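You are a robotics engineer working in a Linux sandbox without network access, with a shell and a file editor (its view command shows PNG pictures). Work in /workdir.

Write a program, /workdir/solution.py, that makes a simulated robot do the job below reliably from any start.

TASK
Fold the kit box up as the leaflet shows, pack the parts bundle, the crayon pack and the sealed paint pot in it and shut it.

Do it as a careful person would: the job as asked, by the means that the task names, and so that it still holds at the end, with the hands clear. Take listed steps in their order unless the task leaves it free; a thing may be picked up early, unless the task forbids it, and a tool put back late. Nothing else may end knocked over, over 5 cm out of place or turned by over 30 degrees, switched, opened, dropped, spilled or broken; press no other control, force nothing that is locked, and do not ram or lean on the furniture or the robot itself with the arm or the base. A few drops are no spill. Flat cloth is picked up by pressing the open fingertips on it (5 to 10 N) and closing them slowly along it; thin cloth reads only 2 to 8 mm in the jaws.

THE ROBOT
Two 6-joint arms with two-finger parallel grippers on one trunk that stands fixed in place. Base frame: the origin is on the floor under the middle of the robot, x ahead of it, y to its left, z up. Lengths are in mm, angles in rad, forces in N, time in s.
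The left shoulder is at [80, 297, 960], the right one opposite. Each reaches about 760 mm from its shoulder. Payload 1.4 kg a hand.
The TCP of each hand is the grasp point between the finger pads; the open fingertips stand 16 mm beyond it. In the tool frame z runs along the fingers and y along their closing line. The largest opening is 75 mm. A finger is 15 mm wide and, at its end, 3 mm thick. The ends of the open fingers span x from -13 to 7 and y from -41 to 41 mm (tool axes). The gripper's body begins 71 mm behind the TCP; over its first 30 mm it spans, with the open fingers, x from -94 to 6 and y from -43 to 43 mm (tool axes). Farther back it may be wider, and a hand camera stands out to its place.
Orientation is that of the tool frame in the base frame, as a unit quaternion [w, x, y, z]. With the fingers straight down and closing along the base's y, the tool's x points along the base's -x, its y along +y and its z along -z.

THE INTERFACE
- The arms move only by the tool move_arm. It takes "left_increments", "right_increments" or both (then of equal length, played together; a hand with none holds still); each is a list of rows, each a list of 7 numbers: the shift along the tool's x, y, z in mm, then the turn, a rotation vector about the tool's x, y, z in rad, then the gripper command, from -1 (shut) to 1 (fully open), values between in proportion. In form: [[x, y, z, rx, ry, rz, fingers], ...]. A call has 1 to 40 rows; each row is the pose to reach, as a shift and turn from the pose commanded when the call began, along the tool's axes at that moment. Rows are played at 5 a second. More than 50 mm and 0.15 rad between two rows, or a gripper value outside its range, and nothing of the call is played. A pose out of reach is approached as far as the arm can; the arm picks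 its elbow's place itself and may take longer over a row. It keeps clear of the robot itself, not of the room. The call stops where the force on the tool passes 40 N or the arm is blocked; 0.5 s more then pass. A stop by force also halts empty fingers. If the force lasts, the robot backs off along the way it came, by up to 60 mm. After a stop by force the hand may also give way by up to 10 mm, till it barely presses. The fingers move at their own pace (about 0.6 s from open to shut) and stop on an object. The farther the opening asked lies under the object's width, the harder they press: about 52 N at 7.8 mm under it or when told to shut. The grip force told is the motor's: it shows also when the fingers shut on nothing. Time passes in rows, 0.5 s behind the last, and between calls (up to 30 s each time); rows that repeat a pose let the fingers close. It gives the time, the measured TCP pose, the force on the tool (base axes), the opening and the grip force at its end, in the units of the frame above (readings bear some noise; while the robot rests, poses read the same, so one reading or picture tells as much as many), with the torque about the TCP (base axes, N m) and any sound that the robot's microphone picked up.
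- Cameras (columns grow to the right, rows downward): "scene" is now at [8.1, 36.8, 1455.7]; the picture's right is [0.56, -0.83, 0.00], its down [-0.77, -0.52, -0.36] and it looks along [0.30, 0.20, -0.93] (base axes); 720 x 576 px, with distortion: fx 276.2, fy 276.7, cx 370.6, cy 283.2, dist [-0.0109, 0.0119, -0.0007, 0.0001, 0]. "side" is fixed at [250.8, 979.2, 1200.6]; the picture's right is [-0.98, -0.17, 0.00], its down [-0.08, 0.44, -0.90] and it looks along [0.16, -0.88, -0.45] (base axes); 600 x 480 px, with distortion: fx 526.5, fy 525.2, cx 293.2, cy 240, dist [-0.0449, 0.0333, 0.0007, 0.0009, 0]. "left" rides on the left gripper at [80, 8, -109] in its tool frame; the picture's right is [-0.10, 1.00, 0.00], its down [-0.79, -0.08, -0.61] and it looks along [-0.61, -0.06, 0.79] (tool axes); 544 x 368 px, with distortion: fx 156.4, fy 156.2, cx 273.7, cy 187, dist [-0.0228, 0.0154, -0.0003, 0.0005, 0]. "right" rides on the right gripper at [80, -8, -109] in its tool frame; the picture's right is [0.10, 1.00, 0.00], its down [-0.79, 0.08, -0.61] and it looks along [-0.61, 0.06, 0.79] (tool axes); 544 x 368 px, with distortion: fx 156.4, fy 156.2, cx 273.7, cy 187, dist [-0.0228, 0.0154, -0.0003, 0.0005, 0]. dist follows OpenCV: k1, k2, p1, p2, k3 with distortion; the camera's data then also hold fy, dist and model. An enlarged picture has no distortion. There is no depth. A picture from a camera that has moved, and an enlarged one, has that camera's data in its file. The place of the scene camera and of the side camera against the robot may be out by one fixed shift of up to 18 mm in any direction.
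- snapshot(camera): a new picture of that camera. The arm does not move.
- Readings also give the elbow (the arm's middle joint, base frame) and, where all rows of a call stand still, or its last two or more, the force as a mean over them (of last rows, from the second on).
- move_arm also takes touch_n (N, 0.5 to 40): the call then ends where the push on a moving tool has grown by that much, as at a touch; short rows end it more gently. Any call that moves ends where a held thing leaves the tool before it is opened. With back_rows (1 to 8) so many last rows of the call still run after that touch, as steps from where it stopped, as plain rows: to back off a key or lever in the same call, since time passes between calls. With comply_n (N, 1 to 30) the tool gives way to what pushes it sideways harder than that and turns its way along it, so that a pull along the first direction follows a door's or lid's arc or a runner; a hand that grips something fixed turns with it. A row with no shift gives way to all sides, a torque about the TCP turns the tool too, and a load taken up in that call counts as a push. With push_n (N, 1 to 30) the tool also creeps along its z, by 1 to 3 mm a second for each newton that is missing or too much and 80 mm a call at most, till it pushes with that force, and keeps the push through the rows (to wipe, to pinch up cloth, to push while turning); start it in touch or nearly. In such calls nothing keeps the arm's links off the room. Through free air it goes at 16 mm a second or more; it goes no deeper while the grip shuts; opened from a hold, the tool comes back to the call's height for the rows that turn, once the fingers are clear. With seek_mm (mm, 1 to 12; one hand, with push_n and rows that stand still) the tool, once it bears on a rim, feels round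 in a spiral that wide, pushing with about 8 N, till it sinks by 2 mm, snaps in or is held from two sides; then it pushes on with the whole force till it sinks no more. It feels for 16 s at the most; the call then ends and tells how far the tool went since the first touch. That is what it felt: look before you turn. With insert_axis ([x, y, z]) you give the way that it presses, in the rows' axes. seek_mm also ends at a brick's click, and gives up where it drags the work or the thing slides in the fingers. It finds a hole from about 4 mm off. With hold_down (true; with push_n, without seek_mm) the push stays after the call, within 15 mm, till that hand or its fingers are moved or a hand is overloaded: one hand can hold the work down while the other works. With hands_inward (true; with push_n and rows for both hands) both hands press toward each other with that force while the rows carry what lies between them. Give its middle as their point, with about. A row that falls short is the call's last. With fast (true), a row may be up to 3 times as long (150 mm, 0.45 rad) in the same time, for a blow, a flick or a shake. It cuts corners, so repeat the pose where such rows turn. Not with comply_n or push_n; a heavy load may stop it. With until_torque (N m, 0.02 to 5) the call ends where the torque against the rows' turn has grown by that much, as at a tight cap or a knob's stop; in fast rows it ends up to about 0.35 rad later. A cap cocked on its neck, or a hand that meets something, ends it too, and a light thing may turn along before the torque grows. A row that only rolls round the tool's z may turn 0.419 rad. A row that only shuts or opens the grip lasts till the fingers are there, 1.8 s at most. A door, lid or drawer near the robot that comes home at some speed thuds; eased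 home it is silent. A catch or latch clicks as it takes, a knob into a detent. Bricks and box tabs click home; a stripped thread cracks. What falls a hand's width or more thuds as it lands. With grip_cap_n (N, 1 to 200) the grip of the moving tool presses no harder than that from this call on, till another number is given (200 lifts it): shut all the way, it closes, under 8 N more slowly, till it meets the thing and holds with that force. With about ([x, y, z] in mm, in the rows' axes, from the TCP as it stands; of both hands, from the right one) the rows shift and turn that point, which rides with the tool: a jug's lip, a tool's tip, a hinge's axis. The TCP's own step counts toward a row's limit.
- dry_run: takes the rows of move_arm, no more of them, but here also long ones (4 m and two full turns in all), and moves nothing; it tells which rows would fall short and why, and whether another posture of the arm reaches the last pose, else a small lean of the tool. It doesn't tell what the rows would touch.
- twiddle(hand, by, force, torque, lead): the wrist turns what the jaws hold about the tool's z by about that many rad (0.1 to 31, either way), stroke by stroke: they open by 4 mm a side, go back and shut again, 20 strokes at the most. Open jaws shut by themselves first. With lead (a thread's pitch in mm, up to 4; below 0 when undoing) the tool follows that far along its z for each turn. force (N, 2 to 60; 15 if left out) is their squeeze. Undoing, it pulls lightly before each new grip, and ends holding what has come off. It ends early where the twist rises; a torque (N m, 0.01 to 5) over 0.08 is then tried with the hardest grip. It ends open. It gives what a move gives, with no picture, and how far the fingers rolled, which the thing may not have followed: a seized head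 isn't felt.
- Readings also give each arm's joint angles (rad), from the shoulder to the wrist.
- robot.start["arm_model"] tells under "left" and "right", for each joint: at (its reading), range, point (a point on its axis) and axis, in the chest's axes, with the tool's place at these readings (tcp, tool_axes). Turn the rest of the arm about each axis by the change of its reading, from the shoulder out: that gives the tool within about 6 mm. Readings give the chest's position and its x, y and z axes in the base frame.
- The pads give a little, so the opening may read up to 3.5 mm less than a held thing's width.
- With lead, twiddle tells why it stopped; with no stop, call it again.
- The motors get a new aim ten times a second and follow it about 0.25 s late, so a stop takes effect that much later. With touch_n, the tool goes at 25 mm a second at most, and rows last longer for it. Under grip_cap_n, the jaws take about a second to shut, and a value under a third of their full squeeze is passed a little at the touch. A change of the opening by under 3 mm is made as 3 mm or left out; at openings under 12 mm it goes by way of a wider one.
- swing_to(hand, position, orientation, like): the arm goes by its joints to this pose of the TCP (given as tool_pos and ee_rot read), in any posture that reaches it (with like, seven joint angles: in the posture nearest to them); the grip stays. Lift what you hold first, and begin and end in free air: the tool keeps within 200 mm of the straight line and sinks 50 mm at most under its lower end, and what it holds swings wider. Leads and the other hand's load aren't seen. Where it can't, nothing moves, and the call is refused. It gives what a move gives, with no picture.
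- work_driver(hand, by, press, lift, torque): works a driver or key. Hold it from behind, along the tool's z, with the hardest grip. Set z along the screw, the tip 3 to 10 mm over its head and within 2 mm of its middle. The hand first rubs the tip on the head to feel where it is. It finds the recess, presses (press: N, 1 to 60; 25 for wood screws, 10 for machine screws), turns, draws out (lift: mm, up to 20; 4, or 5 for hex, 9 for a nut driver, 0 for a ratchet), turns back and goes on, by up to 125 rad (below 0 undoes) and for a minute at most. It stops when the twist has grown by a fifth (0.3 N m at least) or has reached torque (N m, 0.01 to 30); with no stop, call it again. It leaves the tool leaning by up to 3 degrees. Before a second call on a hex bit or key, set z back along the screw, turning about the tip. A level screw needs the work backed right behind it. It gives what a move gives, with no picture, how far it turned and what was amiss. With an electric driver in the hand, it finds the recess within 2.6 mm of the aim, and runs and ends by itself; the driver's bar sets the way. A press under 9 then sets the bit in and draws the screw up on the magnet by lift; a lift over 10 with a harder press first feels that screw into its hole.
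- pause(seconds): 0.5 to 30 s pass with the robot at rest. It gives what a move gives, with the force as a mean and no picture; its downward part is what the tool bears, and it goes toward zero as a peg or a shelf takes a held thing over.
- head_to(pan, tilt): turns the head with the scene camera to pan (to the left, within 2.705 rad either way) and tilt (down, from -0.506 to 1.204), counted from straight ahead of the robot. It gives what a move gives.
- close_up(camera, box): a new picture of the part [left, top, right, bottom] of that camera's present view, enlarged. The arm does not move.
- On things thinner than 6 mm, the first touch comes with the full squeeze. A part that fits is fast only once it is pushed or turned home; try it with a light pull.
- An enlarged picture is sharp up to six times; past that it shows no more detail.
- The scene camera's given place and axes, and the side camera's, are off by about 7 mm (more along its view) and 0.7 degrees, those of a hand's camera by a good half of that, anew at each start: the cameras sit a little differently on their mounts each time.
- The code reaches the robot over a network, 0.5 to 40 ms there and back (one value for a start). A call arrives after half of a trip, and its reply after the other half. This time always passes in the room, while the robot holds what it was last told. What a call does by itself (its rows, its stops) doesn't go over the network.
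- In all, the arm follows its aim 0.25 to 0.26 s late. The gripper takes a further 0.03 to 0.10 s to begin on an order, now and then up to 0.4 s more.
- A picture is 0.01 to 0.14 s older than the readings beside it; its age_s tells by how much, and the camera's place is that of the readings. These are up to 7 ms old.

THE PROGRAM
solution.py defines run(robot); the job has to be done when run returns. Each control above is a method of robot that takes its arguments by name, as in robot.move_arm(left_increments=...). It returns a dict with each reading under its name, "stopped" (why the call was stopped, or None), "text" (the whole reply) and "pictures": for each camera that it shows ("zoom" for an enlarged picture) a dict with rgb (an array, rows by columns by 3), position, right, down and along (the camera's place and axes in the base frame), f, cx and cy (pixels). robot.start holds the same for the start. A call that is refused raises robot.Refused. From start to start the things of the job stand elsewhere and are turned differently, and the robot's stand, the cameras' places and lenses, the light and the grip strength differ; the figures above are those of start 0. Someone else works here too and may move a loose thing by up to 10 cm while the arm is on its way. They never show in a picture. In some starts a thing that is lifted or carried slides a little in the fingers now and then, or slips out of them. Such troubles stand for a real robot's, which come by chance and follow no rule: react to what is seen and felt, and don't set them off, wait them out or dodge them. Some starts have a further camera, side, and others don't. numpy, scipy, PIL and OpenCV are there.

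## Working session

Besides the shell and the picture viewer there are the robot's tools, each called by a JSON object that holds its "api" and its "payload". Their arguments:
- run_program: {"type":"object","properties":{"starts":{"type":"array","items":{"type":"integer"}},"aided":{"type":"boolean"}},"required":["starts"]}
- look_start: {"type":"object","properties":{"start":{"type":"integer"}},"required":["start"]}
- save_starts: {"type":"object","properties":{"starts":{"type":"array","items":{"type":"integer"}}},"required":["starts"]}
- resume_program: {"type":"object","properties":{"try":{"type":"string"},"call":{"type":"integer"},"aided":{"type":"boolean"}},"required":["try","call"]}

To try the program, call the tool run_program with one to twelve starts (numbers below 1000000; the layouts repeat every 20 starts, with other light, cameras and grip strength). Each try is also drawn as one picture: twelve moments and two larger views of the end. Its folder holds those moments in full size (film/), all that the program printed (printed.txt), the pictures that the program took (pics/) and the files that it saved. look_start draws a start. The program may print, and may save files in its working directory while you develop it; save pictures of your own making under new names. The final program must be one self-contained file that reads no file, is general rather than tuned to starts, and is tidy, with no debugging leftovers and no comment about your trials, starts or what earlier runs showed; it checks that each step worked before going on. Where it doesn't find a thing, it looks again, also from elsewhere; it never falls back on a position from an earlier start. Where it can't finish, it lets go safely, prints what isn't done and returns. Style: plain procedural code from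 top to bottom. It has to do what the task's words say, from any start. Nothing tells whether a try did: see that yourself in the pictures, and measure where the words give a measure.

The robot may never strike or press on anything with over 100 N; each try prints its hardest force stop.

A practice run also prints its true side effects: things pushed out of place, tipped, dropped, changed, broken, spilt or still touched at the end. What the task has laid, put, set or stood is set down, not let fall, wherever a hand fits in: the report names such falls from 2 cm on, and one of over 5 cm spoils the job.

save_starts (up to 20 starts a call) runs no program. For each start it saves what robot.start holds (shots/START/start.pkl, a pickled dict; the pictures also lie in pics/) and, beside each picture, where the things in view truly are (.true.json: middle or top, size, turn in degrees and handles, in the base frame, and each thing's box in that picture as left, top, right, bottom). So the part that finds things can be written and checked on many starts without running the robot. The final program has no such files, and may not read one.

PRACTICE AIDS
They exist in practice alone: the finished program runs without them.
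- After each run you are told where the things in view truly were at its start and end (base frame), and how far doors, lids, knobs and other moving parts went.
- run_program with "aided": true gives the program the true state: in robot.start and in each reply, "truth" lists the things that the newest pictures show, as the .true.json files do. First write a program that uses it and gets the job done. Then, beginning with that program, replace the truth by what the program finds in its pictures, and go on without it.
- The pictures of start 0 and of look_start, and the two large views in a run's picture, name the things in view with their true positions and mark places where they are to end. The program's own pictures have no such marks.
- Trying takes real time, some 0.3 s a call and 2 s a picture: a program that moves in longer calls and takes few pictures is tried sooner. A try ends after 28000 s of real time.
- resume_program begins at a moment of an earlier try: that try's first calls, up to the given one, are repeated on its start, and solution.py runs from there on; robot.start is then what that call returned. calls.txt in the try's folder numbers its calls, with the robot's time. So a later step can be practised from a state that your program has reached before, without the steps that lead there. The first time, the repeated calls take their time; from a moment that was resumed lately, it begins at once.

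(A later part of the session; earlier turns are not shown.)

```bash
cd /workdir; ls; wc -l core.py see.py dev.py job.py pack.py
```

```text
__pycache__
an1.py
an2.py
an3.py
an4.py
an4_19.pkl
an5.py
an6.py
cal18.pkl
core.py
core_v1.py
dev.py
exp.py
f2.py
f3.py
f4.py
feas.py
geo.pkl
geo.py
go.py
job.py
job_v1.py
lib.py
mock.py
mont.py
outl.py
pack.py
pack_v1.py
pics
r1.py
reach.py
relook.py
relook2.py
runs
see.py
see_v1.py
shots
show.sh
solution.py
start0
t1.py
t10.py
t11.py
t12.py
t13.py
t14.py
t2.py
t3.py
t4.py
t5.py
t6.py
t7.py
t8.py
t9.py
tabulate.py
top.py
top2.py
truepose.npy
v.py
vis.py
  321 core.py
  407 see.py
   54 dev.py
  570 job.py
  131 pack.py
 1483 total
```

```bash
cd /workdir; cat core.py
```

```text
import re

import numpy as np
import cv2
from scipy.ndimage import map_coordinates
from scipy.optimize import least_squares, minimize
from scipy.spatial.transform import Rotation

HANDS = ("left", "right")
X, Y, Z = np.eye(3)

# The arm: lengths in mm, joint limits, and how its soft joints behave.
SIGN = {"left": -1, "right": 1}
BASE = {"left": np.array([60.0, 300, 960]), "right": np.array([60.0, -300, 960])}
LOW = np.array([-2.583, -1.536, 0.035, -1.536, 0.035, -2.059])
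HIGH = np.array([3.019, 2.059, 3.054, 1.536, 3.107, 2.059])
UPPER, FORE, BEND, WRIST, TCP_X, TCP_Z = 264.0, 252.25, 0.2402, 74.0, 44.1, 166.4
STIFF = np.array([80.0, 80, 80, 10, 10, 10])
TIP = np.array([0.0, 0, 16])
PARKED, DRAWN_IN = {"left": -1.3, "right": -0.5}, (0, 1.7, 1.3, 1.57, 0)
# Balls (middle in the tool's frame, radius) that hold a hand, and the front edge (x, z) of the shelf that bears the arms.
HAND_BALLS = np.array([(-44, 0, -95, 48), (-44, 0, -166, 45), (80, 8, -109, 20), (0, 0, 0, 25)])
SHELF = (160, 862)
TABLE = 740.0

S = {}


class Stuck(Exception):
    """A step could not be done."""


def unit(v):
    return np.asarray(v, float) / np.linalg.norm(v)


def rot(v):
    return Rotation.from_rotvec(v).as_matrix()


def rotvec(R):
    return Rotation.from_matrix(R).as_rotvec()


def heading(deg):
    return np.array([np.cos(np.radians(deg)), np.sin(np.radians(deg)), 0])


def axes(camera, lean=0.0, toward=0.0):
    """Tool axes: fingers down, camera on the side `camera`, the hand leaning toward `toward` (degrees)."""
    x = heading(camera)
    return rot(np.radians(lean) * heading(toward + 90)) @ np.column_stack([x, np.cross(-Z, x), -Z])


def chain(hand, q):
    """TCP, tool axes, and a point and the axis of each joint."""
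    s = SIGN[hand]
    out = heading(np.degrees(s * q[0]))
    side = np.cross(Z, out)
    pitch = q[1] + q[2] + q[3]
    upper, fore, wrist, x0 = (np.sin(a) * out + np.cos(a) * Z
                              for a in (q[1], q[1] + q[2] - BEND, pitch, pitch + np.pi / 2))
    points = BASE[hand] + np.cumsum([0 * Z, 20 * out, UPPER * upper, FORE * fore, WRIST * wrist, 0 * Z], axis=0)
    z = np.sin(q[4]) * wrist + s * np.cos(q[4]) * side
    x = np.cos(q[5]) * x0 + s * np.sin(q[5]) * np.cross(z, x0)
    R = np.column_stack([x, np.cross(z, x), z])
    return points[4] + TCP_X * x + TCP_Z * z, R, points, np.array([s * Z, side, side, side, s * x0, s * z])


def solve(hand, p, R):
    """Joint angles for a pose or an array of poses, and the room left to the nearest limit (below 0: out of reach)."""
    s, dot = SIGN[hand], lambda a, b: (a * b).sum(axis=-1)
    x, z = R[..., 0], R[..., 2]
    w = p - TCP_X * x - TCP_Z * z - BASE[hand]
    swing = np.arctan2(w[..., 1], w[..., 0])
    out = np.stack([np.cos(swing), np.sin(swing), 0 * swing], axis=-1)
    pitch = np.arctan2(dot(z, out), z[..., 2]) % (2 * np.pi)
    yaw = np.arcsin(np.clip(np.cross(out, z)[..., 2], -1, 1))
    x0 = np.cos(pitch)[..., None] * out - np.sin(pitch)[..., None] * Z
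    roll = np.arctan2(dot(x, np.cross(z, x0)), dot(x, x0))
    a, b = dot(w, out) - 20 - WRIST * np.sin(pitch), w[..., 2] - WRIST * np.cos(pitch)
    span = np.hypot(a, b)
    elbow = np.arccos(np.clip((span ** 2 - UPPER ** 2 - FORE ** 2) / (2 * UPPER * FORE), -1, 0.98))
    shoulder = np.arctan2(a, b) - np.arctan2(FORE * np.sin(elbow), UPPER + FORE * np.cos(elbow))
    q = np.stack([s * swing, shoulder, elbow + BEND, pitch - shoulder - elbow - BEND, np.pi / 2 - s * yaw, s * roll], axis=-1)
    motor = q - S["offset"][hand]
    return q, np.minimum(np.minimum(motor - LOW, HIGH - motor).min(axis=-1), (UPPER + FORE - 8 - span) / 100)


def drag(q):
    """How far each joint trails its aim, and how far it sags."""
    out = np.clip(q[1], 0, 0.95)
    return (np.radians([0.26, 0.55 + 0.65 * out, 0.55, 0.65, 0.46, 0.4]),
            np.radians([0, 0.45 * out ** 2, 0.13, 0, 0, 0]))


def read_joints(hand):
    return np.delete(S["reply"][hand + "_joint angles"], 2)


def true_joints(hand):
    return read_joints(hand) + S["offset"][hand]


def to_base(p, R):
    RB, tB = S["box"]
    return tB + RB @ p, RB @ R


def to_box(p, R):
    RB, tB = S["box"]
    return RB.T @ (p - tB), RB.T @ R


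def where(hand, point=TIP):
    """Where a point of the tool is, in the box's frame."""
    p, R = to_box(*chain(hand, true_joints(hand))[:2])
    return p + R @ point


def anchor(hand):
    """Give the arm an absolute aim at the place where it is, so that later steps are known exactly."""
    q = np.clip(read_joints(hand), LOW + 0.02, HIGH - 0.02)
    p, R = chain(hand, q)[:2]
    S["reply"] = S["robot"].swing_to(hand=hand, position=p.tolist(),
                                     orientation=np.roll(Rotation.from_matrix(R).as_quat(), 1).tolist())
    S["aim"][hand] = q
    S["goal"][hand] = q + S["offset"][hand]
    S["load"][hand] = np.zeros(6)
    S["lead"][hand] = np.zeros(6)


def bridged(hand, rows):
    """The rows, with more put in between where a step would be too long."""
    last, result = S["aim"][hand], []
    for aim, opening in rows:
        (p0, R0), (p1, R1) = chain(hand, last)[:2], chain(hand, aim)[:2]
        parts = int(max(np.linalg.norm(p1 - p0) / 42, np.linalg.norm(rotvec(R0.T @ R1)) / 0.135)) + 1
        result += [(last + (aim - last) * k / parts, opening) for k in range(1, parts + 1)]
        last = aim
    return result


def send(aims, **options):
    """Play lists of (motor angles, opening), one list for each hand that moves."""
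    S["let go"] = False
    while any(aims.values()):
        aims = {hand: bridged(hand, rows) for hand, rows in aims.items() if rows}
        count, call = min(40, max(map(len, aims.values()))), {}
        for hand, rows in aims.items():
            rows = (rows + rows[-1:] * count)[:count]
            p0, R0 = chain(hand, S["aim"][hand])[:2]
            call[hand + "_increments"] = []
            for q, opening in rows:
                p, R = chain(hand, q)[:2]
                call[hand + "_increments"].append([*(R0.T @ (p - p0)).tolist(), *rotvec(R0.T @ R).tolist(),
                                                   float(np.clip(opening / 37.5 - 1, -1, 1))])
            S["aim"][hand], S["opening"][hand] = rows[-1]
        reply = S["reply"] = S["robot"].move_arm(**call, **options)
        S["clicks"] += reply["text"].count("click")
        if "heard" in reply["text"]: print("   SOUND", [l for l in reply["text"].split("\n") if "heard" in l])  #dev
        stopped, short = reply["stopped"], [hand for hand in aims if hand + " hand out of reach" in reply["text"]]
        if stopped or short:
            print("   !", stopped and stopped[:75], [l[55:330] for l in reply["text"].split("\n") if "out of reach" in l])  #dev
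            meant = {key: dict(S[key]) for key in ("goal", "load", "lead")}
            for hand in (aims if stopped else short):
                anchor(hand)
            if short or "left the tool" not in stopped:
                raise Stuck(stopped or "out of reach")
            S.update(meant, **{"let go": True})
            count = min([count] + [int(row) for row in re.findall(r"row (\d+)", stopped)])
            aims = {hand: rows + rows[-1:] for hand, rows in aims.items()}
        aims = {hand: rows[count:] for hand, rows in aims.items()}


def motor_rows(hand, goals):
    """Motor aims for (true angles, torques, opening): each joint is led by its drag and by its load."""
    rows = []
    for q, load, opening in goals:
        band, sag = drag(q)
        S["lead"][hand] = np.clip(S["lead"][hand] + 6 * (q - S["goal"][hand]), -band, band)
        S["goal"][hand], S["load"][hand] = q, load
        aim = np.clip(q - S["offset"][hand] + S["lead"][hand] - sag + load / STIFF, LOW + 0.01, HIGH - 0.01)
        aim[2] = max(aim[2], BEND + 0.15)
        rows.append((aim, opening))
    return rows


def pose_joints(hand, p, R, point=TIP):
    return solve(hand, *to_base(np.asarray(p, float) - R @ point, R))


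def step(p, R=None, opening=None, point=TIP, push=(0, 0, 0), pace=25.0, wait=0):
    """One leg of a path: that point of the tool goes straight to p (box frame), pushing with `push` N."""
    return dict(p=np.asarray(p, float), R=R, opening=opening, point=np.asarray(point, float),
                push=np.asarray(push, float), pace=pace, wait=wait)


def levers(hand, q, point):
    """The torque (N m) at each joint for a push of 1 N along each of the box's axes, at that point of the tool."""
    tcp, R, points, spins = chain(hand, q)
    return np.cross(spins, tcp + R @ point - points) @ S["box"][0] / 1000


def path_goals(hand, legs):
    goals = []
    q, load0, opening0 = S["goal"][hand], S["load"][hand], S["opening"][hand]
    for leg in legs:
        p0, R0 = to_box(*chain(hand, q)[:2])
        p0 = p0 + R0 @ leg["point"]
        R1 = R0 if leg["R"] is None else leg["R"]
        opening = opening0 if leg["opening"] is None else leg["opening"]
        q1, room = pose_joints(hand, leg["p"], R1, leg["point"])
        if room < -0.03:
            print("   !", leg["p"].round(), q1.round(2), S["box"][1])  #dev
            raise Stuck(f"the {hand} hand can't reach its work")
        load = levers(hand, q1, leg["point"]) @ leg["push"] * S["firmness"]
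        (tcp, R), bent = chain(hand, q1)[:2], chain(hand, q1 + load / STIFF)
        load /= max(1, np.linalg.norm(bent[0] - tcp) / 122, np.linalg.norm(rotvec(R.T @ bent[1])) / 0.39)
        turn = rotvec(R0.T @ R1)
        span = max(np.linalg.norm(leg["p"] - p0), 200 * np.linalg.norm(turn), 100 * np.abs((load - load0) / STIFF).max())
        count = max(1, int(np.ceil(span / leg["pace"])))
        for k in range(1, count + 1):
            s = k / count
            q = pose_joints(hand, p0 + (leg["p"] - p0) * s, R0 @ rot(turn * s), leg["point"])[0]
            goals.append((q, load0 + (load - load0) * s, opening))
        goals += goals[-1:] * leg["wait"]
        load0, opening0 = load, opening
    return goals


def follow(hand, *legs, **options):
    return send({hand: motor_rows(hand, path_goals(hand, legs))}, **options)


def move(hand, p, R=None, opening=None, point=TIP, push=(0, 0, 0), pace=25.0, wait=0, **options):
    return follow(hand, step(p, R, opening, point, push, pace, wait), **options)


def swing(hand, *postures, opening=None):
    """Go through these true joint angles, joint by joint."""
    q0, goals = S["goal"][hand], []
    for q in postures:
        count = int(np.abs((q - q0) * [1.6, 1.4, 1.2, 1, 1, 1]).max() / 0.12) + 1
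        goals += [(q, np.zeros(6), S["opening"][hand] if opening is None else opening) for q in np.linspace(q0, q, count + 1)[1:]]
        q0 = q
    send({hand: motor_rows(hand, goals)})


def settle(hand, within=0.8):
    """In free air: lead each joint on until the tool is where it was sent."""
    for _ in range(3):
        miss = S["goal"][hand] - true_joints(hand)
        (p0, R0), (p1, R1) = chain(hand, S["goal"][hand])[:2], chain(hand, true_joints(hand))[:2]
        if np.linalg.norm(p1 - p0) < within and np.linalg.norm(rotvec(R0.T @ R1)) < within / 120:
            break
        band, sag = drag(S["goal"][hand])
        lag = S["aim"][hand] + sag - read_joints(hand)
        lead = np.where(miss * lag > 0, np.maximum(np.abs(lag), 0.8 * band), 0.9 * band) * np.sign(miss)
        lead = np.where(np.abs(miss) < 0.0013, 0.5 * lag, lead)
        S["lead"][hand] = np.clip(lead, -1.6 * band, 1.6 * band)
        aim = np.clip(S["goal"][hand] - S["offset"][hand] + S["lead"][hand] - sag, LOW + 0.01, HIGH - 0.01)
        send({hand: [(aim, S["opening"][hand])] * 2})


def width(hand):
    return S["reply"][hand + "_width"]


def aimed(hand, **more):
    """The leg that keeps the hand where it was last sent."""
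    p, R = to_box(*chain(hand, S["goal"][hand])[:2])
    return step(p + R @ TIP, R, **more)


def backed(leg, by, **more):
    """That leg, drawn back along the fingers."""
    return dict(leg, p=leg["p"] - by * leg["R"][:, 2], **more)


def toward_shoulder(hand, p):
    """Heading (degrees) and distance from a point of the box's frame to the arm's base."""
    d = to_box(BASE[hand], np.eye(3))[0] - p
    return np.degrees(np.arctan2(d[1], d[0])), np.hypot(d[0], d[1])


def eased(hand, leg, z):
    """The joints for a leg at height z, leaned and drawn toward the shoulder as far as it takes to get there."""
    back, p = toward_shoulder(hand, leg["p"])[0], np.array([*leg["p"][:2], z])
    ways = [pose_joints(hand, p + max(0, k - 9) * 12 * heading(back),
                        rot(np.radians(4 * min(k, 9)) * heading(back + 90)) @ leg["R"], leg["point"]) for k in range(24)]
    return max(ways, key=lambda way: min(way[1], 0.04))[0]


def lift(hand, height=75):
    leg = aimed(hand)
    swing(hand, *[eased(hand, leg, min(z, height)) for z in np.arange(leg["p"][2] + 40, height + 30, 40)])


def travel(hand, leg, height=75):
    """Up, over at that height, and down to that leg."""
    lift(hand, height)
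    anchor(hand)
    q = eased(hand, leg, max(leg["p"][2], height))
    swing(hand, *[np.array([q[0], *DRAWN_IN])] * int(abs(q[0] - S["goal"][hand][0]) > 0.9), q, opening=leg["opening"])
    follow(hand, dict(leg, push=np.zeros(3), pace=25.0, wait=1))


def park(hand):
    if np.abs(S["goal"][hand] - [PARKED[hand], *DRAWN_IN]).max() > 0.15:
        lift(hand)
        anchor(hand)
        swing(hand, np.array([S["goal"][hand][0], *DRAWN_IN]), np.array([PARKED[hand], *DRAWN_IN]))


def wake(robot):
    S.update(robot=robot, reply=robot.start, aim={}, goal={}, load={}, lead={}, eye={}, angle={}, clicks=0, holds=False, firmness=1.0,
             offset={hand: np.zeros(6) for hand in HANDS}, opening={hand: 75.0 for hand in HANDS},
             box=(np.eye(3), np.array([0, 0, TABLE])))
    for hand in HANDS:
        anchor(hand)
```

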